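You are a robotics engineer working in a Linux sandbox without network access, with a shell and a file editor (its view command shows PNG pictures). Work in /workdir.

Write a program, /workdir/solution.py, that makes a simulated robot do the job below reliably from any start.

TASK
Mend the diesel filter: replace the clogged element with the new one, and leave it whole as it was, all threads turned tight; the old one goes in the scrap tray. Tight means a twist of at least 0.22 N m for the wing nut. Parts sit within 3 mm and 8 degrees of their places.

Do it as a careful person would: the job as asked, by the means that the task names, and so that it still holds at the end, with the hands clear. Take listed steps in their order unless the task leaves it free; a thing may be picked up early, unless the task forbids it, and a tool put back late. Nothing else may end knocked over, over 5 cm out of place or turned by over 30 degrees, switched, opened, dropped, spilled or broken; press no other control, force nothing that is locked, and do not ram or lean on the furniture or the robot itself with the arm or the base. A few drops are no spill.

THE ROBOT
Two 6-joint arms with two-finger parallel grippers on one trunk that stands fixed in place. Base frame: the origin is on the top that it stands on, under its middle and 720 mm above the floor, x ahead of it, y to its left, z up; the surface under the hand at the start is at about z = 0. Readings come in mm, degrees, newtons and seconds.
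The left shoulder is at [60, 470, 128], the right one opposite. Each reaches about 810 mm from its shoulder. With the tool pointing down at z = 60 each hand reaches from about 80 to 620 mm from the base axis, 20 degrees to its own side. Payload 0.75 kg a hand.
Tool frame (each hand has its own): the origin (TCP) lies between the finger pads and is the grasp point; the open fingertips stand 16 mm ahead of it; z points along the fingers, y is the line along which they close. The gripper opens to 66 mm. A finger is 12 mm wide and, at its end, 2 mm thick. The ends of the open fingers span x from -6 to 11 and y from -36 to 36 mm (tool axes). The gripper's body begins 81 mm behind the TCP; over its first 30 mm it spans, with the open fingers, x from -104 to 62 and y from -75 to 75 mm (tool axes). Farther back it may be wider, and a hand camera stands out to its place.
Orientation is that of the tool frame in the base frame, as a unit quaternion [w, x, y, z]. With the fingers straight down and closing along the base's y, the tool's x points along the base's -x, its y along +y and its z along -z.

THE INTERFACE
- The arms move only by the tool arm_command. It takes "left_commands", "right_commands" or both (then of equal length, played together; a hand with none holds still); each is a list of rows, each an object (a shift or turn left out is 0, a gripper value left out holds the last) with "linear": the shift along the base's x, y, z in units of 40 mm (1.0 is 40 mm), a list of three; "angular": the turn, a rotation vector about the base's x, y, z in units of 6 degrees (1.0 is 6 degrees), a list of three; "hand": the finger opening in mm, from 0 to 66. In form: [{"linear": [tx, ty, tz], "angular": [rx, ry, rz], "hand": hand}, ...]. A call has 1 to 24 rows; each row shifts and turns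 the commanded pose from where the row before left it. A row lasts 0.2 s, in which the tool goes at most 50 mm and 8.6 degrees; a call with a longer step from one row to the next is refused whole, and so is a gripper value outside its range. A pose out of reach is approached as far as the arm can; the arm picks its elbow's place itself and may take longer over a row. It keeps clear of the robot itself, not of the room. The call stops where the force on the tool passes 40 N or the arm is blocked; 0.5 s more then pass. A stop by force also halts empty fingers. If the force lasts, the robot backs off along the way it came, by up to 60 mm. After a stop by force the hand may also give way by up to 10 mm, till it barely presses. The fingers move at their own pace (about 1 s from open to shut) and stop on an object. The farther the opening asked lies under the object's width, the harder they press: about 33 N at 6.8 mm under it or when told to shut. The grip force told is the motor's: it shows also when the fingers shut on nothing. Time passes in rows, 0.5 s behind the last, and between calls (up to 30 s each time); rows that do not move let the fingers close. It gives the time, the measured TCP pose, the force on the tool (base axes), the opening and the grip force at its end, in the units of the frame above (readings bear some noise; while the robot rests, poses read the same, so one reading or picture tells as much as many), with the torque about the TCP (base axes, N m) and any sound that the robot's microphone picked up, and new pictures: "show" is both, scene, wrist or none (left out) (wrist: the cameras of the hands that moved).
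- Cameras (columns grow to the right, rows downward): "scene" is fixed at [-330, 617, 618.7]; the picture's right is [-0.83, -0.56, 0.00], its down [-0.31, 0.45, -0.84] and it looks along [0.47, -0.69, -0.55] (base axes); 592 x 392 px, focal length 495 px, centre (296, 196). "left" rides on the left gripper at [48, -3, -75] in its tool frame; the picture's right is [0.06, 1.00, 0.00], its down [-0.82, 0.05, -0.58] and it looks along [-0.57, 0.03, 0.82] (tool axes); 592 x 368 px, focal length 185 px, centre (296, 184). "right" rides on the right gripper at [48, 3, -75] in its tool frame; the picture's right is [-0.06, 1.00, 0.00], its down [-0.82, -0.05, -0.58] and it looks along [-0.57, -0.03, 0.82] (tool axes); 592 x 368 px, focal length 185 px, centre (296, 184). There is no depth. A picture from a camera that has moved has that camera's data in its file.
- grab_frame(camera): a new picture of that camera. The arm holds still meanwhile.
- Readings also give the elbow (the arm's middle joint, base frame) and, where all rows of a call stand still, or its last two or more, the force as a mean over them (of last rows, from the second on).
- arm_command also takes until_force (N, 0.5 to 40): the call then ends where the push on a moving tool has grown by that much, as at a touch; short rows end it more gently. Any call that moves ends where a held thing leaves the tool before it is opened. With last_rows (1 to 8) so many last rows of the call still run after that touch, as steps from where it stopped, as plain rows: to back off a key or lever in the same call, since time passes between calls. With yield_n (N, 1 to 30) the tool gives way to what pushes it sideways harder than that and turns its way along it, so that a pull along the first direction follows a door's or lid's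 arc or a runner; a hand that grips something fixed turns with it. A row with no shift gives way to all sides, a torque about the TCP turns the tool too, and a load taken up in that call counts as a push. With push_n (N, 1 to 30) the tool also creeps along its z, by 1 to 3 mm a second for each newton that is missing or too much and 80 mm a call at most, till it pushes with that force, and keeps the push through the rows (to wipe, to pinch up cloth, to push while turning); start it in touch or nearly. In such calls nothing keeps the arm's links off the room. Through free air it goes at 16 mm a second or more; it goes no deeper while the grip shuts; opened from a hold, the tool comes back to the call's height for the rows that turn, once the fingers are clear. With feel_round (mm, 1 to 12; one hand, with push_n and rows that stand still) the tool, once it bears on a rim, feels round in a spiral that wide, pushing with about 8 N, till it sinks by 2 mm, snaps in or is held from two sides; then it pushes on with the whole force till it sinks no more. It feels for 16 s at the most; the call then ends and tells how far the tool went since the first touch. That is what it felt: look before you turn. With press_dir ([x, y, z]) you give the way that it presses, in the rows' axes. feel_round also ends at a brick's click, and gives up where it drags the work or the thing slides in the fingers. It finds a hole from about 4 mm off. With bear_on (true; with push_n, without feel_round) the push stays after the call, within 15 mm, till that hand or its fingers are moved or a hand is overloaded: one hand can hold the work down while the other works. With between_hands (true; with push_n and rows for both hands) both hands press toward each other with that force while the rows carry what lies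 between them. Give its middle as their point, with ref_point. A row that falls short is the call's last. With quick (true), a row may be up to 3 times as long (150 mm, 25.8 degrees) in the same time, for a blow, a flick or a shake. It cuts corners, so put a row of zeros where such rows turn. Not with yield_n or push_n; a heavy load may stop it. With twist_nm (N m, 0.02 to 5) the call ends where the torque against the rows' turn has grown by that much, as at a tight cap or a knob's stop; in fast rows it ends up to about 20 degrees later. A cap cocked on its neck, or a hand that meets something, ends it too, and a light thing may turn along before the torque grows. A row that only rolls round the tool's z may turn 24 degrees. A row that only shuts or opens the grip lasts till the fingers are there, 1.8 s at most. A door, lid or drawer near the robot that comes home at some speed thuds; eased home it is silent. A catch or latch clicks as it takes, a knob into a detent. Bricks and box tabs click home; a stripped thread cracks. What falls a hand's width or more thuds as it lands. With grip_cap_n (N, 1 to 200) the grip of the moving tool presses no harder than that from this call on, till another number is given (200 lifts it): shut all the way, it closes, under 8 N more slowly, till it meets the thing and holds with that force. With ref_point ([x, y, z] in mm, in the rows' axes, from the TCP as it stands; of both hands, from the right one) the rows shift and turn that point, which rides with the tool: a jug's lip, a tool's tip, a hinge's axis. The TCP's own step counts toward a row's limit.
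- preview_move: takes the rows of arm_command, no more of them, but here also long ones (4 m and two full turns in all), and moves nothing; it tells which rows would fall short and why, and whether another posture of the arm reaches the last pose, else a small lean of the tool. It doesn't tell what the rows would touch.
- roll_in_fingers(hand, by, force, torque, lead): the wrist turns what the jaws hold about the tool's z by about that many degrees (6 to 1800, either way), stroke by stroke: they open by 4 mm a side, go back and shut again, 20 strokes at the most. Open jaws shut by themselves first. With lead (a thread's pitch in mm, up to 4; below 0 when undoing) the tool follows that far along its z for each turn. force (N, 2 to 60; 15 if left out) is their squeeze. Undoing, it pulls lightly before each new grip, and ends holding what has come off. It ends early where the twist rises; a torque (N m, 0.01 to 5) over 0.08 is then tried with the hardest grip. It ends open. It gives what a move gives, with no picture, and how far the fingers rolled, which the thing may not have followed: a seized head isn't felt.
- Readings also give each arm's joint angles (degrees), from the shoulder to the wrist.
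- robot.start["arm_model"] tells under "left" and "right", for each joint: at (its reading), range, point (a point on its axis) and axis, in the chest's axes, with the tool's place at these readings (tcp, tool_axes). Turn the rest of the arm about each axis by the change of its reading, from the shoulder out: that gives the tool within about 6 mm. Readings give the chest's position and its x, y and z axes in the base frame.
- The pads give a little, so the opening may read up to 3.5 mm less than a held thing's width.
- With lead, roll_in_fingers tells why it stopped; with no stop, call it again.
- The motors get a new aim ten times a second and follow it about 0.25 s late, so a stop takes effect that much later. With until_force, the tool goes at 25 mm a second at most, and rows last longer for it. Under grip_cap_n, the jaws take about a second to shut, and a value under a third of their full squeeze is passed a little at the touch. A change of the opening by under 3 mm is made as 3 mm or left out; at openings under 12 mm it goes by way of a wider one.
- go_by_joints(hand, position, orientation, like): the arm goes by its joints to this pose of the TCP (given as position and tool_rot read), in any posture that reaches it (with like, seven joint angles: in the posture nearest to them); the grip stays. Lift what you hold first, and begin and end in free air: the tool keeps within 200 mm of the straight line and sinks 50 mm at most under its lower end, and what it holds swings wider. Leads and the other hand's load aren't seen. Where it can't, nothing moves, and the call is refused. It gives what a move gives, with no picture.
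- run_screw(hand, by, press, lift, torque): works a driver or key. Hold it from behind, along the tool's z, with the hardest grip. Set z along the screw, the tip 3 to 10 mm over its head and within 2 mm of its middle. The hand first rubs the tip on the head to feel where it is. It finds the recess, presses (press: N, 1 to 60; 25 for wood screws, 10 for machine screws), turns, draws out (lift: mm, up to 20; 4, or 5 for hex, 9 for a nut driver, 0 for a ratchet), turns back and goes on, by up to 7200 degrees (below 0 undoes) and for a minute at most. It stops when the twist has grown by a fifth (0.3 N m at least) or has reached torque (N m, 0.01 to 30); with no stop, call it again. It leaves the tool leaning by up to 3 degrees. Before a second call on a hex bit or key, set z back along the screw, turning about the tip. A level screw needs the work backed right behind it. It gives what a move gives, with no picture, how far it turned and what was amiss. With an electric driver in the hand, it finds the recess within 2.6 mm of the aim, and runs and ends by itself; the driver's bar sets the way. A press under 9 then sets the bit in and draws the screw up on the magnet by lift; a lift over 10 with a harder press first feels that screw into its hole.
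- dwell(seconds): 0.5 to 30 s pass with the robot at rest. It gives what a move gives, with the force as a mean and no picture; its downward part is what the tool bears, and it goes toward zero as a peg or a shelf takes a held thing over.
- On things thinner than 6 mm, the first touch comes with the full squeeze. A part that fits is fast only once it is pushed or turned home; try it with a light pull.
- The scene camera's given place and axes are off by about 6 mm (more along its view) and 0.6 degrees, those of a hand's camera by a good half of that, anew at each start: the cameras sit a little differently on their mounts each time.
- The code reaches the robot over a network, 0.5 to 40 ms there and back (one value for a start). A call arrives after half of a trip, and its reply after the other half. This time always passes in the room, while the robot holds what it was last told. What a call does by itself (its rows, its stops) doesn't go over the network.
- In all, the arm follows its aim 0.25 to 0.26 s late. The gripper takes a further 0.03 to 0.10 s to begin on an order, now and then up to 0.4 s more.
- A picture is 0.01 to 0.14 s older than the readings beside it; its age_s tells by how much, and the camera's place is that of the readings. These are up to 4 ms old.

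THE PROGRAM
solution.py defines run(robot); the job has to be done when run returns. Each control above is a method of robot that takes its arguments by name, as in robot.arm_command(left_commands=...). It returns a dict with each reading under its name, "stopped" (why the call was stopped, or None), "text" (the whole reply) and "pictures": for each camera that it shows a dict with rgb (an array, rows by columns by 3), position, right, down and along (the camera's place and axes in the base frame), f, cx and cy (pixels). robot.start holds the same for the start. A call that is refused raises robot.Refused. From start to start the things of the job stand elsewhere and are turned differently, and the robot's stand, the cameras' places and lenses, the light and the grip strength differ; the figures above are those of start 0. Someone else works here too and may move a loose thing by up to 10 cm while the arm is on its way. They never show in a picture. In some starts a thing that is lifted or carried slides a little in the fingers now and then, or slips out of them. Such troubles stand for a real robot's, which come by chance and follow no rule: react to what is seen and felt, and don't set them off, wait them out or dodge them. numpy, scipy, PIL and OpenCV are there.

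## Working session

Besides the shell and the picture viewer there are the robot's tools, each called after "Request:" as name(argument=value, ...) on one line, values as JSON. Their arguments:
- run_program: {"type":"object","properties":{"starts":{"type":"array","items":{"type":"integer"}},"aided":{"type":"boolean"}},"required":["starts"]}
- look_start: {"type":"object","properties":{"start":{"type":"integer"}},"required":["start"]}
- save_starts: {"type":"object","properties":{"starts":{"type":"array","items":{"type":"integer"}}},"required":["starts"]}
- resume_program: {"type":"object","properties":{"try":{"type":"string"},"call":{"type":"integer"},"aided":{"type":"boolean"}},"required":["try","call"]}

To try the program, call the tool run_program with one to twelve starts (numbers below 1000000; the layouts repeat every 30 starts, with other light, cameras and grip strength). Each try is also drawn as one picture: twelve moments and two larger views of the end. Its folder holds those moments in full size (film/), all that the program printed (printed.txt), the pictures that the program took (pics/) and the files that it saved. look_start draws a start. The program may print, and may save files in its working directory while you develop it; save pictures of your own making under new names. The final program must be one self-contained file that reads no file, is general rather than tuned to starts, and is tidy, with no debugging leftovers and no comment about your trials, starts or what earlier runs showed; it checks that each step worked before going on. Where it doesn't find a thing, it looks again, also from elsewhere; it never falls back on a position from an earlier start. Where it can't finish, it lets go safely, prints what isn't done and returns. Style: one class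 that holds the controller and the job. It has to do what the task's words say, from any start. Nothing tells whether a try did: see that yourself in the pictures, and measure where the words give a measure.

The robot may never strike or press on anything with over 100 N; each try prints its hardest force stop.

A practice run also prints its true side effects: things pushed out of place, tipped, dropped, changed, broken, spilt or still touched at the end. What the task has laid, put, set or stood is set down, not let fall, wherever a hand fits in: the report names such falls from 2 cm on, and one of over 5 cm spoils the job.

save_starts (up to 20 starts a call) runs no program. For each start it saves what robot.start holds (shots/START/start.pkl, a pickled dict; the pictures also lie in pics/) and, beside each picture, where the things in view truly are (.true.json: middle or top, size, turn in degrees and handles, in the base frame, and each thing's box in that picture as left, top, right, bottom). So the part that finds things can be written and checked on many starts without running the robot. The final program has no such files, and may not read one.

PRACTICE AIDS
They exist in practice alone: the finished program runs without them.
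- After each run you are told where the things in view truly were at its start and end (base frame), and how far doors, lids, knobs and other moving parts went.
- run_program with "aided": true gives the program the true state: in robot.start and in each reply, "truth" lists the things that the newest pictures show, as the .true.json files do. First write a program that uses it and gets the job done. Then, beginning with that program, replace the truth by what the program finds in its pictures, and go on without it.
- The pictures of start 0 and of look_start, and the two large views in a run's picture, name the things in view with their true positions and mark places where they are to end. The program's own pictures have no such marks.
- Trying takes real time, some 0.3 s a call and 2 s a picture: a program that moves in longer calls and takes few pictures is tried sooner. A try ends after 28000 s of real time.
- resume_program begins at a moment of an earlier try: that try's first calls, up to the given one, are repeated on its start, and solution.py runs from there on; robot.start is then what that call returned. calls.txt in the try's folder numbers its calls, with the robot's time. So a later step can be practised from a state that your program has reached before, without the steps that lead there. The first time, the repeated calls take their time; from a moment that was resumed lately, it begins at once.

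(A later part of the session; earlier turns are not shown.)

```bash
cd /workdir; cat src/55_plan.py
```

```text
    # ------------------------------------------------------------------ room for the hands and the parts

    def agreement(self, corner, scale, size, z):
        """Plan of how well views from different places agree that the surface lies at height z."""
        patterns, scores = [], []
        for view in self.survey:
            seen = cv2.erode(self.plan(view, self.clear_of_fingers(view), corner, scale, size, z), np.ones((7, 7))) > 250
            flat = np.log(self.plan(view, cv2.GaussianBlur(self.tint(view, 'light'), (0, 0), 0.7), corner, scale, size, z) + 0.08)
            pattern = cv2.GaussianBlur(flat, (0, 0), 0.8) - cv2.GaussianBlur(flat, (0, 0), 2.5)
            pattern /= np.sqrt(cv2.GaussianBlur(pattern ** 2, (0, 0), 2.5) + 2e-5)
            energy = cv2.GaussianBlur(pattern ** 2, (0, 0), 5)
            scores += [cv2.GaussianBlur(pattern * seen * other, (0, 0), 5) / np.sqrt(energy * other_energy + 1e-4)
                       for position, other, other_energy in patterns if np.linalg.norm(position - view.position) > 60]
            patterns.append((view.position, pattern * seen, energy))
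        return np.sort(scores, 0)[-2:].mean(0)

    def in_tray(self, spots, margin):
        return (np.abs((spots - self.tray.middle) @ turn('z', self.tray.yaw)[:2, :2]) + margin < [75, 60]).all(-1)

    def map_ground(self):
        """Map how far each spot is from anything but bare table, and how tall unknown things may be."""
        corner, scale, size = np.array([-160.0, -420.0]), 2.0, (300, 420)
        table, raised = (self.agreement(corner, scale, size, z) for z in (0, 9))
        spots = corner + scale * np.dstack(np.meshgrid(np.arange(size[0]), np.arange(size[1])))
        in_tray = self.in_tray(spots, -5)
        wood = self.stack(self.survey, lambda view: self.purity(view, 'wood'), corner, scale, size, 9)[0]
        board = self.disc_mean(self.disc_mean(wood > 0.5, 10) > 0.8, 12) > 0.01
        bare = (self.disc_mean((table > 0.55) & (table > raised), 7) > 0.5) & ~in_tray & ~board
        low = bare | in_tray | board | (raised > 0.6)
        for middle, radius, _ in self.obstacles():
            low |= np.linalg.norm(spots - middle, axis=2) < radius + 25
        self.ground = Record(corner=corner, scale=scale, spots=spots,
                             room=scale * cv2.distanceTransform(np.pad(np.uint8(bare), 1), cv2.DIST_L2, 5)[1:-1, 1:-1],
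                             tall=np.minimum(280, 2 * scale * cv2.distanceTransform(np.uint8(~low), cv2.DIST_L2, 5)))

    def obstacles(self, but=None):
        """Upright cylinders, as middle, radius and top, round the feet of the mast and the arms, and the things."""
        things = [(np.zeros(2), 50, 90), (self.stud, 32, 160), (self.stud, 80, 40)]
        things += [(arm.points[1, :2], radius, top) for arm in self.arms.values() for radius, top in ((105, 70), (65, 200))]
        return things + [(part.foot[:2], part.radius, part.foot[2] + part.height) for part in self.parts.values()
                         if part.foot is not None and not part.mounted and part is not but]

    def taken(self, spots, part):
        """Mask of the spots that belong to something other than this part, and so cannot show it."""
        taken = self.sample(self.ground.tall, (spots - self.ground.corner) / self.ground.scale) > 40
        for middle, radius, top in self.obstacles(part):
            taken |= (np.linalg.norm(spots - middle, axis=2) < radius) & (top != 40)
        return taken

    @staticmethod
    def hull(opening):
        """Points round the fingers, the camera and the body of a gripper, in its tool frame."""
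        fingers = [(x * (8 + 0.2 * back), y * (opening / 2 + 3 + 0.4 * back), 16 - back)
                   for back in (0, 25, 50, 75) for x in (-1, 1) for y in (-1, 1)]
        camera = [(x, y, -62) for x in (25, 70) for y in (-25, 0, 25)]
        body = [(x, y, -81) for x in (-104, -62, -20, 20, 62) for y in (-75, -38, 0, 38, 75) if abs(x) < 30 or abs(y) < 50]
        return np.array(fingers + camera + body + [(-150, y, -110) for y in (-35, 0, 35)])

    def clearance(self, position, rot, part=None):
        """Least room, up to 40 mm, that a hand at a pose has from everything but the part it is after."""
        points = position + self.hull(part.opening if part else 66) @ rot.T
        x, y, z = points.T
        tall = self.sample(self.ground.tall, (points[None, :, :2] - self.ground.corner) / self.ground.scale)[0]
        room = min(40.0, np.min(np.where(tall > 15, (z - tall) / 2, 40)), np.hypot(x - np.clip(x, -MAST_LEAN * z, 0), y).min() - 24)
        for middle, radius, top in self.obstacles(part):
            room = min(room, np.maximum(np.linalg.norm(points[:, :2] - middle, axis=1) - radius, 2 * (z - top)).min())
        return room

    def route(self, hand, end):
        """Poses on the way to a pose: straight, or through the free room in front of the shoulder if that is safer."""
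        start, load = self.pose(hand), self.arms[hand].load
        ways = [self.line(hand, start, end)]
        for rot in (start[1], end[1]):
            via = np.array([170, SIDE[hand] * 220, end[0][2]]), rot
            ways.append(self.line(hand, start, via) + self.line(hand, via, end))
        return max(ways, key=lambda way: min([25] + [self.clearance(*pose, load) for pose in way]) + 4 * (way is ways[0]))

    def homeward(self, hand, position):
        """Level direction from a place to the free room in front of a hand's shoulder."""
        way = np.array([200, SIDE[hand] * 250]) - position[:2]
        return way / max(15, np.linalg.norm(way))

    def best_yaw(self, hand, part, foot, lean, only=None):
        """The yaw, of all or of those given, at which a hand best takes a part at a place, and its cost."""
        position, heading = foot + part.grip * UP, self.heading(hand, foot)
        offsets = np.arange(-150, 151, 15) if only is None else wrap(np.array(only) - heading)
        over_stud = np.r_[self.stud, TRAVEL], pointing_down(self.heading(hand, self.stud), lean)

        def cost(offset):
            rot = pointing_down(heading + offset, lean)
            over = np.r_[foot[:2], self.carry_height(part)]
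            way = [(position, rot)] + self.line(hand, over_stud, (over, rot), 1000)[::-4]
            strain = max(0, self.stretch(hand, over, rot) - WRIST_REACH) + max(0, abs(offset) - 160)
            return 4 * (40 - min(self.clearance(*pose, part) for pose in way)) + 0.15 * abs(offset) + 20 * strain

        costs = [cost(offset) for offset in offsets]
        return heading + offsets[np.argmin(costs)], min(costs)

    def parking_spot(self, hand, part, lean):
        """A spot of bare table, with room all round, where a hand can stand a part: cost, foot and yaw."""
        spots, room = self.ground.spots[::6, ::6].reshape(-1, 2), self.ground.room[::6, ::6].ravel()
        for middle, radius, top in self.obstacles(part):
            wide = 45 if max(top, part.height) > 50 and top < 100 else 15
            room = np.minimum(room, np.linalg.norm(spots - middle, axis=1) - radius - wide)
        if part.height > 50:
            room = np.minimum(room, np.linalg.norm(spots - self.tray.middle, axis=1) - 75)
        reach = np.linalg.norm(spots - self.arms[hand].points[1, :2], axis=1)
        costs = (0.4 * np.linalg.norm(spots - self.stud, axis=1) + 3 * np.maximum(0, 55 - room) + 12 * np.maximum(0, 36 - room)
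                 + 3 * np.maximum(0, 230 - reach) + np.maximum(0, reach - 400) + np.maximum(0, 60 - spots[:, 0]))
        costs[(room < 22) | (reach < 180) | (reach > 490)] = np.inf
        found = []
        while len(found) < 8 and np.isfinite(costs.min()):
            foot = np.r_[spots[costs.argmin()], 0]
            yaw, cost = self.best_yaw(hand, part, foot, lean)
            found.append((costs.min() + cost, foot, yaw))
            costs[np.linalg.norm(spots - foot[:2], axis=1) < 20] = np.inf
        return min(found, key=lambda entry: entry[0], default=(np.inf, None, None))

    @staticmethod
    def carry_height(part):
        """Height of the TCP at which a held part clears the stud."""
        return max(TRAVEL, STUD_TOP + 12 + part.grip)
```

```bash
cd /workdir; cat src/60_job.py
```

```text
    # ------------------------------------------------------------------ handling

    def stand_by(self, hand):
        """Put a hand out of the other's way."""
        end = np.array([235, SIDE[hand] * 335, 295]), DOWN
        if self.ground is None:
            return self.move(hand, *end, step=35)
        self.rise(hand, TRAVEL + 15)
        self.follow(hand, self.route(hand, end))

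    def travel(self, hand, place, rot, opening=None):
        """Up to where the hand and its load clear everything, and across to a place."""
        if self.active not in (None, hand):
            self.stand_by(self.active)
        self.active, load = hand, self.arms[hand].load
        z = TRAVEL if load is None else self.carry_height(load)
        self.rise(hand, z)
        self.take_aim(hand)
        self.follow(hand, self.route(hand, (np.r_[place[:2], z], rot)), opening=opening)

    def look_round(self, hand, place):
        """Views of a place from several sides."""
        views, heading, load = [], self.heading(hand, place), self.arms[hand].load
        for offset in (-110, 0, 110):
            rot = pointing_down(heading + offset)
            position = np.r_[place[:2], TRAVEL if load is None else self.carry_height(load)] - 10 * rot[:, 0]
            for _ in range(30):
                if self.stretch(hand, position, rot) > WRIST_REACH or self.clearance(position, rot, load) < 12:
                    position[:2] += 15 * self.homeward(hand, position)
            self.travel(hand, position, rot, 66 if load is None else None)
            views.append(self.look(hand))
        return views

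    def find_stud(self, hand):
        """Measure the stud's place afresh from above it, following the filter if it has moved; gives the view."""
        rot = self.arms[hand].goal[1]
        for least_share in (0.5, 0.35, 0.35):
            view = self.look(hand)
            stud, share = self.fit_stud([view], self.stud)
            if share >= least_share:
                self.stud = stud
                return view
            self.stud = self.spot_filter(self.look_round(hand, self.stud), self.stud, 120)[0]
            self.travel(hand, self.stud, rot)
        raise Trouble('the filter does not show')

    def find_tray(self, hand):
        """Check the scrap tray's place from above it, and look round if it has moved; tells whether it has."""
        views, before = [self.look(hand)], self.tray.middle
        for _ in range(3):
            tray, likeness = self.spot_tray(views, before - 220, (440, 440))
            moved = np.linalg.norm(tray.middle - before) > 12
            if likeness > 0.37 and (len(views) > 1 or not moved):
                self.tray = tray
                return moved
            views += self.look_round(hand, tray.middle if likeness > 0.37 else before)
        raise Trouble('the scrap tray does not show')

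    def sight(self, hand, part, rot):
        """Look at a loose part from just above it: it has to stand upright where it is thought to be."""
        self.move(hand, part.foot + (part.height + 55) * UP, rot, step=15)
        views = [self.look(hand)]
        foot, likeness = self.spot_part(part, views, part.foot, 8)
        if likeness < part.shows:
            raise Mishap('the %s does not stand where it should' % part.name)
        part.foot = self.fit_part(part, views, foot)
        if part.name == 'wing nut':
            part.yaw = self.wing_direction(views, part.foot)[0] - 90

    def search(self, hand, part):
        """Find a loose part, first round the place where it last was and then farther off."""
        last, views = part.foot, []
        for shift, reach in (((0, 0), 130), ((70, 70), 200), ((-70, 70), 250)):
            views += self.look_round(hand, last[:2] + np.array(shift) * [1, SIDE[hand]])
            foot, likeness = max((self.spot_part(part, views, np.r_[last[:2], level], reach) for level in (0, 9)),
                                 key=lambda entry: entry[1])
            if likeness > 0.8 * part.shows:
                part.foot = self.fit_part(part, views, foot, rise=4)
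                part.foot[2] = np.clip(part.foot[2], 0, 12) * (part.foot[2] > 2.5)
                if part.name == 'wing nut':
                    part.yaw = self.wing_direction(views, part.foot)[0] - 90
                return
        raise Trouble('the %s does not show' % part.name)

    def grasp(self, hand, part, rot):
        """Come down round a part and shut the fingers on it."""
        z = part.foot[2] + part.grip
        self.poise(hand, np.r_[part.foot[:2], max(z + 6, part.foot[2] + part.height + 22)], rot)
        if part.name == 'washer' and not part.mounted:
            self.sink(hand, z + 5, stride=10)
            if self.sink(hand, z - 6):
                self.relax(hand)
        elif self.sink(hand, z, stride=15):
            raise Mishap('the fingers met something beside the %s' % part.name)
        self.shut_on(hand, part)

    def relax(self, hand):
        """Stop pressing down, but stay where the hand rests."""
        position = self.pose(hand)[0]
        self.move(hand, position + 0.4 * UP, self.arms[hand].goal[1])
        if self.pose(hand)[0][2] > position[2] + 1.2:
            self.sink(hand, position[2] + 0.4)

    def shut_on(self, hand, part):
        self.set_fingers(hand, 0)
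        if abs(self.width(hand) - part.width) > 3:
            raise Mishap('the fingers did not shut on the %s' % part.name)
        position, rot = self.pose(hand)
        part.held_foot, part.held_axis = (part.foot - position) @ rot * [1, 0, 1], UP @ rot * [1, 0, 1]
        part.held_width, self.arms[hand].load = self.width(hand), part

    def let_go(self, hand):
        """Stop pressing and open the fingers round the part that they hold."""
        part = self.arms[hand].load
        self.relax(hand)
        part.foot, self.arms[hand].load = self.held_point(hand), None
        self.set_fingers(hand, part.opening)

    def check_hold(self, hand, view):
        """Measure how the part sits in the fingers."""
        part = self.arms[hand].load
        foot, axis, share = self.fit_held(view, part)
        if share > 0.45:
            part.held_foot = foot
            if part.height > 50 or axis @ part.held_axis < np.cos(np.radians(3)):
                part.held_axis = axis

    def held_pose(self, part, rot, foot, slant=(0, 0)):
        """The tool's pose, near the given axes, that has the held part's foot at a point and its axis up."""
        rot = from_vector(np.degrees(np.cross(rot @ part.held_axis, np.r_[slant, 1]))) @ rot
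        return foot - rot @ part.held_foot, rot

    def held_point(self, hand, up=0.0):
        """The point of the held part's axis that lies so far over its foot."""
        part, (position, rot) = self.arms[hand].load, self.pose(hand)
        return position + rot @ (part.held_foot + up * part.held_axis)

    def lower(self, hand, height, stride=1.0):
        """Lower the held part's foot to a height, or until it rests; tells whether it rests."""
        return self.sink(hand, self.pose(hand)[0][2] - self.held_point(hand)[2] + height, stride)

    def set_down(self, hand, place, rot):
        """Stand the held part on the surface at a place, and see that it stands there."""
        part = self.arms[hand].load
        self.travel(hand, place, rot)
        self.check_hold(hand, self.look(hand))
        position, rot = self.held_pose(part, rot, place)
        self.move(hand, position + 25 * UP, rot, step=20)
        self.move(hand, position + 6 * UP, rot, step=5)
        self.sink(hand, position[2] - 14)
        self.let_go(hand)
        part.foot[2] = place[2]
        self.rise(hand, part.foot[2] + part.height + 25)
        self.sight(hand, part, rot)

    def fetch(self, hand, part, lean):
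        """Pick up a part that stands loose, looking for it on the way."""
        wings = [part.yaw, part.yaw + 180] if part.name == 'wing nut' else None
        if not wings:
            lean = max(lean, self.lean_for(hand, np.r_[part.foot[:2], self.carry_height(part)]))
        rot = pointing_down(self.best_yaw(hand, part, part.foot, lean, wings)[0], lean)
        self.travel(hand, part.foot, rot, part.opening)
        self.sight(hand, part, rot)
        if wings:
            rot = pointing_down(self.yaw(hand) + wrap(part.yaw - self.yaw(hand), 180))
        self.grasp(hand, part, rot)

    # ------------------------------------------------------------------ parts on the stud

    def stud_lean(self, hand, part):
        """The lean that a hand needs to hold a part over the stud."""
        return self.lean_for(hand, np.r_[self.stud, self.carry_height(part)])

    def stud_rot(self, hand, lean):
        return pointing_down(self.heading(hand, self.stud), lean)

    def inspect(self, hand, part):
        """Look whether a part is on the stud; tells whether it also is down on its seat."""
        self.travel(hand, self.stud, self.stud_rot(hand, self.lean_for(hand, np.r_[self.stud, TRAVEL])))
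        views = [self.find_stud(hand)]
        foot, likeness = self.spot_part(part, views, np.r_[self.stud, part.seat], 4)
        part.mounted = likeness > part.shows
        if part.mounted and part.name == 'cover':
            height = self.fit_part(part, views, foot, rise=4)[2]
            foot[2] = height if height > part.seat + 4 else part.seat
        if part.mounted:
            part.foot = foot
        return part.mounted and foot[2] == part.seat

    def take_off(self, hand, part, lean):
        """Take hold of a part that is on the stud."""
        rot = self.stud_rot(hand, lean)
        self.travel(hand, self.stud, rot, part.opening)
        self.find_stud(hand)
        part.foot = np.r_[self.stud, part.foot[2]]
        self.grasp(hand, part, rot)

    def find_tip(self, hand, rot):
        """Bring the held part's hole onto the stud's tip, feeling for it in a spiral."""
        part = self.arms[hand].load
        self.travel(hand, self.stud, rot)
        self.check_hold(hand, self.find_stud(hand))
        if part.gate < STUD_TOP:
            self.poise(hand, *self.held_pose(part, rot, np.r_[self.stud, STUD_TOP + 4]), within=1.0)
            if self.lower(hand, part.gate + 14, stride=20):
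                raise Mishap('the %s does not go over the element' % part.name)
        for offset in SPIRAL[:14]:
            self.poise(hand, *self.held_pose(part, rot, np.r_[self.stud + offset, part.gate + 5]), drop=5)
            if not self.lower(hand, part.gate - 6) or part.name == 'wing nut':
                return
            self.rise(hand, self.pose(hand)[0][2] + 6)
            self.check_hold(hand, self.look(hand))
        raise Mishap('the %s does not go over the stud' % part.name)

    def slide_home(self, hand, rot):
        """Lower a part that is on the stud to its seat; where it catches, swing its other end in a spiral."""
        part, hole = self.arms[hand].load, STUD_TOP - self.arms[hand].load.gate
        xy = self.held_point(hand, hole)[:2]
        for offset in SPIRAL[1:12]:
            if not self.lower(hand, part.seat + 10, stride=12):
                self.lower(hand, part.seat - 8)
            height = self.held_point(hand)[2]
            if height < part.seat + 3.5:
                return
            self.rise(hand, self.pose(hand)[0][2] + 4)
            slant = offset / part.height * (part.height > 50)
            foot = np.r_[xy - hole * slant + 0.5 * offset * (part.height < 50), height + 3]
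            self.poise(hand, *self.held_pose(part, rot, foot, slant), drop=2, within=0.6)
        raise Mishap('the %s does not go down to its seat' % part.name)

    # ------------------------------------------------------------------ the wing nut

    def nut_yaws(self, hand):
        """The half turn in which the gripper's long side stays away from the mast."""
        return -SIDE[hand] * 10 - 90, -SIDE[hand] * 10 + 90

    def reach_nut(self, hand, least_yaw):
        """Bring the open hand over the nut on the stud; gives the yaw, from the least one on, that takes its wings."""
        nut, (low, high), views = self.parts['wing nut'], self.nut_yaws(hand), []
        for yaw in (low + 15, high - 15):
            self.travel(hand, self.stud, pointing_down(yaw), nut.opening)
            views.append(self.find_stud(hand))
        nut.foot[:2] = self.stud
        yaw = least_yaw + (self.wing_direction(views, nut.foot)[0] - 90 - least_yaw) % 180
        self.travel(hand, self.stud, pointing_down(yaw))
        return yaw

    def grip_nut(self, hand, yaw):
        """Take the nut on the stud by the ends of its wings, near a yaw; gives the yaw."""
        nut = self.parts['wing nut']
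        self.arms[hand].load = None
        self.set_fingers(hand, nut.opening)
        if abs(yaw - self.yaw(hand)) > 5:
            self.roll(hand, yaw - self.yaw(hand))
        view = self.find_stud(hand)
        nut.foot[:2] = self.stud
        heading, clearness = self.wing_direction([view], nut.foot)
        error = wrap(heading - 90 - yaw, 180)
        if clearness > 0.3 and abs(error) > 25:
            raise Mishap('the wing nut has not turned with the fingers')
        if clearness > 0.3 and abs(error) > 6:
            yaw += error
            self.roll(hand, error)
        self.poise(hand, nut.foot + nut.grip * UP, pointing_down(yaw), drop=5, within=0.5)
        self.shut_on(hand, nut)
        return yaw

    def turn_nut(self, hand, angle):
        climb = angle / 360 * PITCH
        self.roll(hand, angle, climb)
        self.parts['wing nut'].foot[2] += climb

    def nut_is_free(self, hand):
        """Pull lightly: a nut that is off its thread comes up."""
        position, rot = self.pose(hand)
        self.move(hand, position + 2 * UP, rot, step=1.0)
        for _ in range(6):
            if self.now[hand + '_force'][2] < -7:
                break
            if self.pose(hand)[0][2] > position[2] + 3.5:
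                return True
            self.glide(hand, 1.2 * UP)
        self.move(hand, position, rot, step=1.5)
        return False

    def twist(self, hand):
        """Torque against a clockwise turn, the wrist's own friction included."""
        return self.now[hand + '_ft_torque'][2]

    def unscrew_nut(self, hand):
        """Turn the nut off its thread, half a turn at a time; it ends in the fingers."""
        nut, (low, high) = self.parts['wing nut'], self.nut_yaws(hand)
        yaw = self.reach_nut(hand, low - 20)
        for _ in range(14):
            self.turn_nut(hand, high - self.grip_nut(hand, yaw))
            yaw = self.yaw(hand) - 180
            if nut.foot[2] > nut.seat + 5.1 and self.nut_is_free(hand):
                return
        raise Trouble('the wing nut does not come off')

    def start_nut(self, hand):
        """Set the nut on the stud and turn it till a light pull shows that it has taken the thread."""
        nut = self.parts['wing nut']
        self.fetch(hand, nut, 0)
        for _ in range(4):
            self.find_tip(hand, pointing_down(self.nut_yaws(hand)[1]))
            self.roll(hand, -180)
            if not self.nut_is_free(hand):
                nut.foot, nut.mounted = np.r_[self.stud, nut.gate - 0.5], True
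                return
        raise Mishap('the wing nut does not take the thread')

    def tighten_nut(self, hand, yaw):
        """Turn the nut down, in ever smaller steps as the twist grows, until it is tight."""
        nut, low = self.parts['wing nut'], self.nut_yaws(hand)[0]
        friction, twist = [], 0.0
        for _ in range(14):
            left, slipping = self.grip_nut(hand, yaw) - low, False
            while left > 1 and not slipping:
                running = nut.foot[2] > nut.seat + 1.7 and twist < 0.1
                angle = min(left, 45 if running else np.clip((TIGHTEN_TO - twist) / 0.025, 2.5, 10))
                self.turn_nut(hand, -angle)
                left -= angle
                reading = self.twist(hand)
                friction += [reading] * int(running)
                twist = max(twist - 0.03, reading - min(0.1, np.median(friction or [0.1])))
                slipping = self.width(hand) < nut.held_width - 0.8
                if twist >= (TIGHT + 0.03 if slipping else TIGHTEN_TO):
                    self.roll(hand, 2)
                    return self.let_go(hand)
            yaw = low + 20 + (self.yaw(hand) - low - 20) % 180
        raise Trouble('the wing nut does not get tight')

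    # ------------------------------------------------------------------ the job

    def survey_table(self, lift, twist):
        """Look over the table with both hands, so much higher and turned, and calibrate them by the pictures."""
        for hand, side in SIDE.items():
            for x, y, z, yaw, pitch, roll in ((170, 160, 270, 0, 0, 0), (170, 70, 215, 65, 0, 0), (150, 50, 215, 0, 0, -14),
                                              (170, 70, 215, -65, 0, 0), (60, 210, 240, -120, 0, 0), (110, 280, 215, -170, 0, 0),
                                              (100, 240, 210, 0, 18, 0), (190, 260, 190, -20, 0, 8)):
                rot = turn('x', side * roll) @ turn('z', side * (yaw + twist)) @ turn('y', pitch) @ DOWN
                try:
                    self.move(hand, [x, side * y, z + lift], rot, step=35)
                except Mishap:
                    self.take_aim(hand)
                self.add_to_survey(self.look(hand))
            self.stand_by(hand)
            self.set_white(hand)
        return self.calibrate()

    def find_things(self):
        """Find the filter, the new element and the scrap tray, and map the room between them."""
        element, corner, size = self.parts['new element'], np.array([-80.0, -420.0]), (450, 840)
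        for hand in SIDE:
            self.guess_aim(hand)
            self.stand_by(hand)
            self.take_aim(hand)
        for lift, twist in ((0, 0), (20, 15), (10, -15)):
            misfit = self.survey_table(lift, twist)
            self.stud, filter_likeness = self.spot_filter(self.survey, np.array([190, 0]), 160)
            self.tray, tray_likeness = self.spot_tray(self.survey, corner, size)
            spot, likeness = self.peak(self.likeness(element, self.survey, corner, 1.5, (300, 560), 9), corner, 1.5)
            if misfit < 1 and filter_likeness > 0.5 and tray_likeness > 0.37 and likeness > 0.4:
                for part in self.parts.values():
                    part.foot = np.r_[self.stud, part.seat] if part.mounted else np.r_[spot, 9]
                return self.map_ground()
        raise Trouble('the filter, the new element or the scrap tray does not show')

    def nearer_hand(self, place):
        return min(SIDE, key=lambda hand: np.linalg.norm(place[:2] - self.arms[hand].points[1, :2]))

    def hand_for(self, part):
        """The hand that reaches both a part and the stud with less strain."""
        places = [np.r_[xy, self.carry_height(part)] for xy in (part.foot[:2], self.stud)]
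        return min(SIDE, key=lambda hand: sum(max(0, self.stretch(hand, place, DOWN) - 480) ** 2 for place in places))

    def plan_parking(self, part):
        """The hand that takes a part off the filter, its lean, and the place and the tool's axes to stand it at."""
        plans = []
        for hand in SIDE:
            lean = self.stud_lean(hand, part)
            if lean == 0 or part.name == 'cover' or hand == self.nearer_hand(self.stud):
                lean = lean if part.name == 'cover' else 0
                cost, foot, yaw = self.parking_spot(hand, part, lean)
                if foot is not None:
                    cost += 3 * lean + 15 * (hand != self.active) + 40 * (hand != self.nearer_hand(self.stud))
                    plans.append((cost, hand, lean, foot, pointing_down(yaw, lean)))
        if not plans:
            raise Trouble('there is no room for the %s' % part.name)
        return min(plans, key=lambda plan: plan[0])[1:]

    def get(self, hand, part, lean):
        """Take a part from the stud or from where it stands, and lift it clear."""
        if not part.mounted:
            self.fetch(hand, part, lean)
        elif part.name == 'wing nut':
            self.unscrew_nut(hand)
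        else:
            self.take_off(hand, part, lean)
        part.mounted = False
        self.rise(hand, self.carry_height(part), step=8)

    def strip(self, part):
        """Take a part off the filter and stand it on the table."""
        if part.mounted:
            hand, lean, place, rot = self.plan_parking(part)
            self.get(hand, part, lean)
            self.set_down(hand, place, rot)

    def scrap(self, part):
        """Stand the old element in the middle of the scrap tray."""
        hand = self.nearer_hand(self.tray.middle)
        if part.mounted or not self.in_tray(part.foot[:2], part.radius):
            lean = self.stud_lean(hand, part)
            self.get(hand, part, lean)
            for _ in range(3):
                place = np.r_[self.tray.middle, 4]
                rot = pointing_down(self.best_yaw(hand, part, place, lean)[0], lean)
                self.travel(hand, place, rot)
                if not self.find_tray(hand):
                    break
            self.set_down(hand, place, rot)
        self.travel(hand, part.foot, pointing_down(self.best_yaw(hand, part, part.foot, 0)[0]))
        self.find_tray(hand)
        if not self.in_tray(part.foot[:2], part.radius):
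            raise Mishap('the old element is not in the scrap tray')

    def mount(self, part):
        """Put a part on the stud, down on its seat."""
        if part.mounted and part.foot[2] == part.seat:
            return
        hand = self.hand_for(part)
        lean = self.stud_lean(hand, part) if part.height > 50 else 0
        self.get(hand, part, lean)
        self.find_tip(hand, self.stud_rot(hand, lean))
        self.slide_home(hand, self.stud_rot(hand, lean))
        self.let_go(hand)
        if not self.inspect(hand, part):
            raise Mishap('the %s is not on its seat' % part.name)

    def fasten(self, nut):
        """Screw the wing nut on, tight."""
        hand = self.hand_for(nut)
        if nut.mounted:
            yaw = self.reach_nut(hand, self.nut_yaws(hand)[0] + 20)
        else:
            self.start_nut(hand)
            yaw = self.yaw(hand) + 180
        self.tighten_nut(hand, yaw)
        if not self.inspect(hand, nut):
            raise Mishap('the wing nut is not on its seat')

    def empty_hand(self, hand):
        """Stand whatever a hand holds on the table; a nut that is on its thread stays there."""
        part = self.arms[hand].load
        if part is None:
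            self.set_fingers(hand, min(66, self.width(hand) + 15))
        elif part.mounted:
            self.let_go(hand)
        else:
            lean = np.degrees(np.arcsin(-part.held_axis[0]))
            _, foot, yaw = self.parking_spot(hand, part, lean)
            if foot is None:
                raise Trouble('there is no room for the %s' % part.name)
            self.set_down(hand, foot, pointing_down(yaw, lean))

    def recover(self, part):
        """After a mishap: stand a part that is still held, or find where it has got to."""
        hand = self.active
        if self.arms[hand].load is not None:
            return self.empty_hand(hand)
        self.set_fingers(hand, part.opening)
        if part.mounted or np.linalg.norm(part.foot[:2] - self.stud) < 15:
            was_mounted, height = part.mounted, part.foot[2]
            self.inspect(hand, part)
            if part.mounted and part.name == 'wing nut':
                part.foot[2] = height if was_mounted else part.gate
        if not part.mounted:
            self.search(hand, part)

    def persist(self, step, part):
        """Do a step, and take it up again after each mishap."""
        for attempt in range(6):
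            try:
                if attempt:
                    self.recover(part)
                return step(part)
            except Mishap as mishap:
                print('Trying again: %s.' % mishap)
        raise Trouble('the %s could not be handled' % part.name)

    def withdraw(self):
        """End with the fingers empty and the hands clear of the work."""
        for _ in range(3):
            try:
                if self.active is not None:
                    self.empty_hand(self.active)
                    self.stand_by(self.active)
                return
            except Trouble as trouble:
                print('While withdrawing: %s.' % trouble)

    def run(self):
        steps = [(self.strip, name, 'take off the ' + name) for name in ('wing nut', 'washer', 'cover', 'spring')]
        steps += [(self.scrap, 'old element', 'put the old element in the scrap tray')]
        steps += [(self.mount, name, 'put on the ' + name) for name in ('new element', 'spring', 'cover', 'washer')]
        steps += [(self.fasten, 'wing nut', 'screw the wing nut tight')]
        try:
            self.find_things()
            while steps:
                self.persist(steps[0][0], self.parts[steps[0][1]])
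                steps.pop(0)
            print('The filter is mended and the old element is in the scrap tray.')
        except Exception as trouble:
            print('Stopped: %s. Not done: %s.' % (trouble, '; '.join(words for _, _, words in steps)))
        self.withdraw()


def run(robot):
    FilterJob(robot).run()
```

```bash
cd /workdir; cat dev/mk.sh dev/log.py dev/exp_drop.py dev/off.py dev/ed.py dev/show.sh; diff -r /tmp/src_038 src | head -20; ls runs | tail -20
```

```text
#!/bin/bash
# usage: mk.sh experiment.py
cd /workdir; cat src/[0-9]*.py > solution.py; echo >> solution.py; cat "$@" >> solution.py; python3 -m py_compile solution.py
import sys, pickle, traceback, time
np.set_printoptions(precision=2, suppress=True, linewidth=200)
LOG = open('out.txt', 'w')
def P(*a): print(*a, file=LOG, flush=True)
def short(a):
    if isinstance(a, Record): return getattr(a, 'name', 'view' if hasattr(a, 'rgb') else str(a.__dict__))
    if isinstance(a, np.ndarray): return 'R' if a.shape == (3, 3) else str(a)
    if isinstance(a, (float, np.floating)): return '%.2f' % a
    if isinstance(a, (list, tuple)): return '(' + ', '.join(short(b) for b in a[:6]) + ')'
    return str(a)
_print = print
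def print(*a, **kw):
    _print(*a, **kw)
    if 'file' not in kw:
        P('PRINT', *a)
        if str(a[0]).startswith('Stopped'): P(traceback.format_exc())
class Counted:
    def __init__(s, r): s.r = r; s.start = r.start; s.Refused = r.Refused; s.n = 0; s.truth = None; s.trace = []
    def __getattr__(s, k):
        f = getattr(s.r, k)
        def g(**kw):
            s.n += 1; t0 = time.time(); o = f(**kw)
            s.trace.append(dict({a: b for a, b in o.items() if a not in ('pictures', 'text', 'truth')}, n=s.n, tool=k, real=time.time() - t0, rows=len(kw.get('left_commands') or kw.get('right_commands') or []), aims={h: a.aim for h, a in s.job.arms.items()}, stack=list(s.job.names)))
            if o.get('truth'): s.truth = o['truth']
            extra = [l for l in o['text'].split('\n') if ': ' not in l[:45] or 'sound' in l or 'heard' in l]
            extra = [l for l in extra if l.strip() and 'joints allow' not in l and l != 'taken' and 'picture' not in l and '.png' not in l]
            if extra: P('      !! call', s.n, extra)
            return o
        return g
class Dev(FilterJob):
    depth = 0
    def look(s, hand):
        s.robot.truth = None
        v = FilterJob.look(s, hand); load = s.arms[hand].load
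        v.truth = {t['name']: t for t in s.robot.truth or []}; v.call = s.robot.n; v.stack = list(s.names); v.stud = s.stud
        v.load = load and (load.name, load.held_foot.copy(), load.held_axis.copy()); v.feet = {p.name: (None if p.foot is None else p.foot.copy(), p.mounted) for p in s.parts.values()}
        s.views.append(v)
        if load:
            t = v.truth.get({'washer': 'copper washer', 'cover': 'filter cover', 'old element': 'clogged element'}.get(load.name, load.name)) or next((t for n, t in v.truth.items() if load.name.split()[0] in n), None)
            if t and 'foot_top_z' in t: P(' ' * 2 * s.depth + 'HELD %s thought %.1f true %.1f tilt %s' % (load.name, s.held_point(hand)[2], t['foot_top_z'][0], t['tilt']))
        if s.stud is not None:
            P(' ' * 2 * s.depth + 'view %d call %d tcp' % (len(s.views) - 1, s.robot.n), v.tcp, '|', '; '.join('%s %s y%d t%d' % (n.split()[-1] if 'element' not in n else n[:3], [int(a) for a in t['centre']], t['yaw'], t['tilt']) for n, t in v.truth.items() if 'centre' in t and any(k in n for k in ('filter head', 'element', 'cover', 'washer', 'wing', 'spring'))))
        return v
    def recover(s, part):
        return FilterJob.recover(s, part)
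    def twist(s, hand):
        t = FilterJob.twist(s, hand); q = s.fine_joints(hand); a = s.inverse(hand, *s.arms[hand].aim, q)
        P(' ' * 2 * s.depth + 'twist %.2f lag %.2f yaw %.1f w %.1f' % (t, (q - a)[5], s.yaw(hand), s.width(hand)), s.now[hand + '_ft_torque'][2]); return t
    def snapshot(s, name):
        d = {k: v for k, v in s.__dict__.items() if k not in ('robot', 'views', 'survey', 'matches', 'now')}
        s.snaps[name] = pickle.dumps({k: v for k, v in d.items() if k != 'snaps' and (k != 'ground')})
def logged(name):
    f = getattr(Dev, name)
    def g(s, *a, **kw):
        pad = ' ' * 2 * s.depth; big = name in BIG
        if big: P(pad + '> %s %s [call %d, %.0f s]' % (name, short(a), s.robot.n, s.now['time_s'])); s.depth += 1; s.names.append(name + short(a))
        if name in SNAP: s.snapshot(s.robot.n)
        n0 = s.robot.n
        try: r = f(s, *a, **kw)
        finally:
            if big: s.depth -= 1; s.names.pop()
        tail = ''
        if a and isinstance(a[0], str) and a[0] in SIDE and not big:
            h = a[0]; p = s.pose(h)[0]; tail = '| n%d at %s F %s w %.1f g %.0f' % (s.robot.n - n0, p, s.now[h + '_force'], s.width(h), s.now[h + '_gripper_force'])
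            if name == 'poise': tail += ' miss %s' % (p - a[1])
        if not big or r is not None and name != 'look_round': P(pad + '%s %s -> %s %s' % (name, short([b for b in a if not isinstance(b, list)]) if not big else '', short(r), tail))
        return r
    setattr(Dev, name, g)
BIG = 'survey_table find_things strip scrap mount unscrew_nut start_nut tighten_nut fetch find_tip slide_home fasten set_down take_off grasp grip_nut recover search inspect look_round withdraw find_tray empty_hand right_up'.split()
SNAP = 'strip scrap mount fasten'.split()
for n in BIG + 'poise sink shut_on let_go fit_held fit_stud fit_part spot_part spot_tray spot_filter wing_direction nut_is_free plan_parking turn_nut'.split():
    if hasattr(FilterJob, n): logged(n)
def finish(j):
    for v in j.views + j.survey:
        v.tints = {}
        if v.features: v.features.descriptors = None
    d = {k: v for k, v in j.__dict__.items() if k != 'robot'}; d['start'] = j.robot.start; d['trace'] = j.robot.trace
    pickle.dump(d, open('state.pkl', 'wb'))
def run(robot):
    j = Dev(Counted(robot)); j.views = []; j.names = []; j.snaps = {}; j.robot.job = j
    try: j.run()
    except Exception: P(traceback.format_exc()); print(traceback.format_exc()[-300:])
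    P('END', j.robot.n, j.now['time_s'])
    finish(j)

TN = {'washer': 'copper washer', 'cover': 'filter cover', 'old element': 'clogged element', 'spring': 'filter spring'}
def run(robot):
    j = Dev(Counted(robot)); j.views = []; j.names = []; j.snaps = {}; j.robot.job = j; j.drops = []
    rng = np.random.default_rng(int(robot.start['left_position'][0] * 10)); log = []
    def close(hand, place, z):
        views, heading = [], j.heading(hand, place)
        for offset in (-110, 0, 110):
            rot = pointing_down(heading + offset); position = np.r_[place[:2], z] + 5 * rot[:, 0]
            while j.clearance(position, rot, part) < 10 and position[2] < TRAVEL: position[2] += 15
            j.travel(hand, position, rot, 66); j.move(hand, position, rot); views.append(j.look(hand))
        return views
    try:
        j.find_things()
        for n in ('wing nut', 'washer', 'cover', 'spring'): j.persist(j.strip, j.parts[n])
        for name, count in (('wing nut', 4), ('spring', 2), ('washer', 1), ('old element', 1), ('new element', 1), ('cover', 1)):
            part = j.parts[name]; t = None
            for k in range(count):
                try:
                    hand = j.nearer_hand(part.foot)
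                    if t is None or t['tilt'] < 10: j.get(hand, part, j.stud_lean(hand, part) if part.mounted else 0)
                    else:
                        c = np.array(t['centre']); yaw = t['yaw'] + 90
                        if name == 'wing nut': yaw = j.wing_direction(near, np.r_[c[:2], -12])[0] - 90
                        h = j.heading(hand, c); rot = pointing_down(h + wrap(yaw - h, 180))
                        j.travel(hand, c, rot, 60); j.poise(hand, np.r_[c[:2], 45], rot); j.sink(hand, 10, stride=10); j.relax(hand); j.set_fingers(hand, 0)
                        log.append('  regrip width %.1f' % j.width(hand))
                        if j.width(hand) < 2: break
                        j.rise(hand, TRAVEL)
                    j.arms[hand].load = None
                    _, foot, yaw = j.parking_spot(hand, part, 0); rot = pointing_down(yaw + rng.uniform(-30, 30), rng.uniform(0, 25))
                    j.travel(hand, foot, rot); z = rng.uniform(110, 190) + part.grip - 20
                    j.move(hand, np.r_[foot[:2], z], rot); j.set_fingers(hand, 66)
                    far = j.look_round(hand, foot); t = next((v.truth[TN.get(name, name)] for v in far if TN.get(name, name) in v.truth), None)
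                    if t is None: log.append(name + ' lost'); break
                    c = np.array(t['centre']); log.append('%s from z %.0f moved %.0f -> %s yaw %d tilt %d' % (name, z, np.linalg.norm(c[:2] - foot[:2]), c, t['yaw'], t['tilt']))
                    part.foot = np.r_[c[:2], 0]; near = close(hand, c, 75 if part.height < 50 else 130)
                    if name == 'wing nut': part.yaw = t['yaw'] - 90
                    j.drops.append(Record(name=name, at=foot, truth=t, far=far, near=near, call=j.robot.n))
                except Trouble as m: log.append('%s: %s' % (name, m)); j.set_fingers(hand, 66); j.arms[hand].load = None; break
    except Exception as e: P(traceback.format_exc()); log.append('END %s' % e)
    _print('\n'.join(log) or 'nothing', j.now['time_s'])
    finish(j)
import sys,glob,pickle,time; sys.path.insert(0,'/workdir/dev')
from vis import tile,save,circle
def source(parts=None):
    fs=sorted(glob.glob('/workdir/src/[0-9]*.py'))
    return ''.join(open(f).read() for f in fs)
exec(compile(source(),'src','exec'))
np.set_printoptions(precision=2, suppress=True, linewidth=170)
def offline(start):
    j=FilterJob.__new__(FilterJob); j.robot=Record(start=start); j.now=start
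    j.arms={h:j.arm_model(h) for h in SIDE}; j.survey=[]; j.matches=[]; j.white={}
    return j
def overlay(j,v,lines,s=2,crop=None,col=(255,0,255),pts=None):
    im=cv2.resize(v.rgb,None,fx=s,fy=s,interpolation=cv2.INTER_CUBIC)
    for L in lines:
        u=(j.project(v,L)+0.5)*s-0.5
        if np.abs(u).max()<1e5: cv2.polylines(im,[np.round(u*16).astype(np.int32)],False,col,1,cv2.LINE_AA,4)
    if pts is not None:
        for p in pts: cv2.circle(im,tuple(np.round(((np.array(p)+.5)*s-.5)*16).astype(int)),16,(0,255,255),-1,cv2.LINE_AA,4)
    if crop is not None:
        c,r=crop; u=((j.project(v,c)+.5)*s).astype(int); r=int(r*s)
        im=cv2.copyMakeBorder(im,r,r,r,r,cv2.BORDER_CONSTANT); u=np.clip(u,0,[im.shape[1]-2*r,im.shape[0]-2*r]); im=im[u[1]:u[1]+2*r,u[0]:u[0]+2*r]
    return im
def scatter(x,y,c=None,size=(300,240),yr=None,title='',mark=None):
    x=np.asarray(x,float); y=np.asarray(y,float); im=np.full((size[1],size[0],3),255,np.uint8)
    xr=(x.min(),x.max()+1e-9); yr=yr or (y.min(),y.max()+1e-9)
    f=lambda a,b:(int(10+(a-xr[0])/(xr[1]-xr[0])*(size[0]-20)),int(size[1]-10-(b-yr[0])/(yr[1]-yr[0])*(size[1]-20)))
    cv2.line(im,f(xr[0],0),f(xr[1],0),(180,180,180))
    for i in range(len(x)): cv2.circle(im,f(x[i],y[i]),2,c[i] if c is not None else (0,0,0),-1 if mark is None or mark[i] else 1)
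    cv2.putText(im,'%s x%.1f..%.1f y%.1f..%.1f'%(title,*xr,*yr),(3,10),0,0.35,(0,0,0)); cv2.rectangle(im,(0,0),(size[0]-1,size[1]-1),(0,0,0))
    return im
def load(path):
    d=pickle.load(open(path,'rb')); j=FilterJob.__new__(FilterJob); j.robot=Record(start=d.pop('start')); j.__dict__.update(d); return j
def grid(im,corner,scale,step=20):
    im=np.ascontiguousarray(im.astype(np.uint8))
    for x in range(int(np.ceil(corner[0]/step))*step,int(corner[0]+im.shape[1]*scale),step):
        u=int((x-corner[0])/scale); cv2.line(im,(u,0),(u,6),(255,255,0)); cv2.putText(im,str(x),(u-10,16),0,0.3,(255,255,0))
    for y in range(int(np.ceil(corner[1]/step))*step,int(corner[1]+im.shape[0]*scale),step):
        u=int((y-corner[1])/scale); cv2.line(im,(0,u),(6,u),(255,255,0)); cv2.putText(im,str(y),(8,u+3),0,0.3,(255,255,0))
    return im
import os
SURV={int(d.split('start')[1]):d+'/state.pkl' for d in glob.glob('/workdir/runs/03[123]_start*') if os.path.exists(d+'/state.pkl')}
def mosaic(j,corner,sc,size,z=0,views=None):
    import warnings; L=[]
    for v in views or j.survey:
        seen=j.plan(v,j.clear_of_fingers(v),corner,sc,size,z)>250
        f=j.plan(v,v.rgb,corner,sc,size,z).astype(np.float32); f[~seen]=np.nan; L.append(f)
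    with warnings.catch_warnings():
        warnings.simplefilter('ignore'); return np.nan_to_num(np.nanmedian(np.array(L),0)).astype(np.uint8)
_load=load
def load(path):
    j=_load(path)
    for v in list(j.survey)+list(getattr(j,'views',[]))+list(getattr(j,'vs',[])): v.tints={}
    if not hasattr(j,'parts'):
        j.parts={n:Record(name=n,foot=None,mounted=n!='new element',hand=None,yaw=0.0) for n,z in PARTS.items()}; j.active=None
    return j
_load2=load
def load(path):
    j=_load2(path)
    for n,p in j.parts.items(): p.__dict__.update(zip(FIGURES,PARTS[n])); p.__dict__.setdefault('axis',UP)
    return j
def sub(p, a, b, n=1):
    s=open(p).read(); assert s.count(a)>=1, (p,a); open(p,'w').write(s.replace(a,b) if n==0 else s.replace(a,b,n))
def between(p, a, b, new):
    s=open(p).read(); i=s.index(a); k=s.index(b,i) if b else len(s); open(p,'w').write(s[:i]+new+s[k:])
H,I,K,M,C,F,N,P,J=['/workdir/src/'+n for n in '00_head.py 05_init.py 10_kin.py 20_motion.py 30_calib.py 40_fit.py 50_find.py 55_plan.py 60_job.py'.split()]
L='/workdir/dev/log.py'
#!/bin/bash
# show.sh run from-pattern [width]
awk -v pat="$2" '$0 ~ pat {on=1} on' /workdir/runs/$1/out.txt | cut -c1-${3:-170} | sed -E 's/ +/ /g; s/ \]/]/g; s/\[ /[/g; s/-> None//'
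diff -r /tmp/src_038/00_head.py src/00_head.py
21a22
> LEANS = (-36, -18, 0, 22, 44)  # the first and the last are the most that a hand can lean just over the table
24,26c25,31
< # seat: height of the part's foot on the filter; gate: the same where its hole meets the stud's tip;
< # grip: height of the TCP over its foot; width: what the shut jaws read on it;
< # shows: the least likeness at which a picture is taken to show it.
---
> # Each part, with heights counted from its foot:
> #   seat, gate     height of the foot on the filter, and where the part's hole meets the stud's tip
> #   girth          height of its axis when it lies
> #   hold, grip     height of the point that the pads take, and of the TCP in an upright grip
> #   width          what the shut jaws read on it
> #   stands, lies   the least likeness at which pictures are taken to show it so
> FIGURES = 'seat gate height radius girth hold grip width opening tint stands lies'.split()
28,33c33,38
<     'wing nut': dict(seat=137, gate=143, height=21, radius=23, grip=22.5, width=43.0, opening=58, shows=0.5),
<     'washer': dict(seat=134, gate=143, height=3, radius=12, grip=16.0, width=22.2, opening=40, shows=0.5),
<     'cover': dict(seat=40, gate=62, height=94, radius=29, grip=70.0, width=56.6, opening=66, shows=0.45),
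<     'spring': dict(seat=100, gate=143, height=19, radius=8, grip=21.0, width=15.8, opening=34, shows=0.35),
036_start15
036_start29
036_start3
037_start0
038_start10
038_start29
038_start46
038_start56
039_start10
039_start29
039_start56
039_start61
039_start62
039_start63
039_start64
039_start65
040_start46
040_start61
040_start64
040_start72
```

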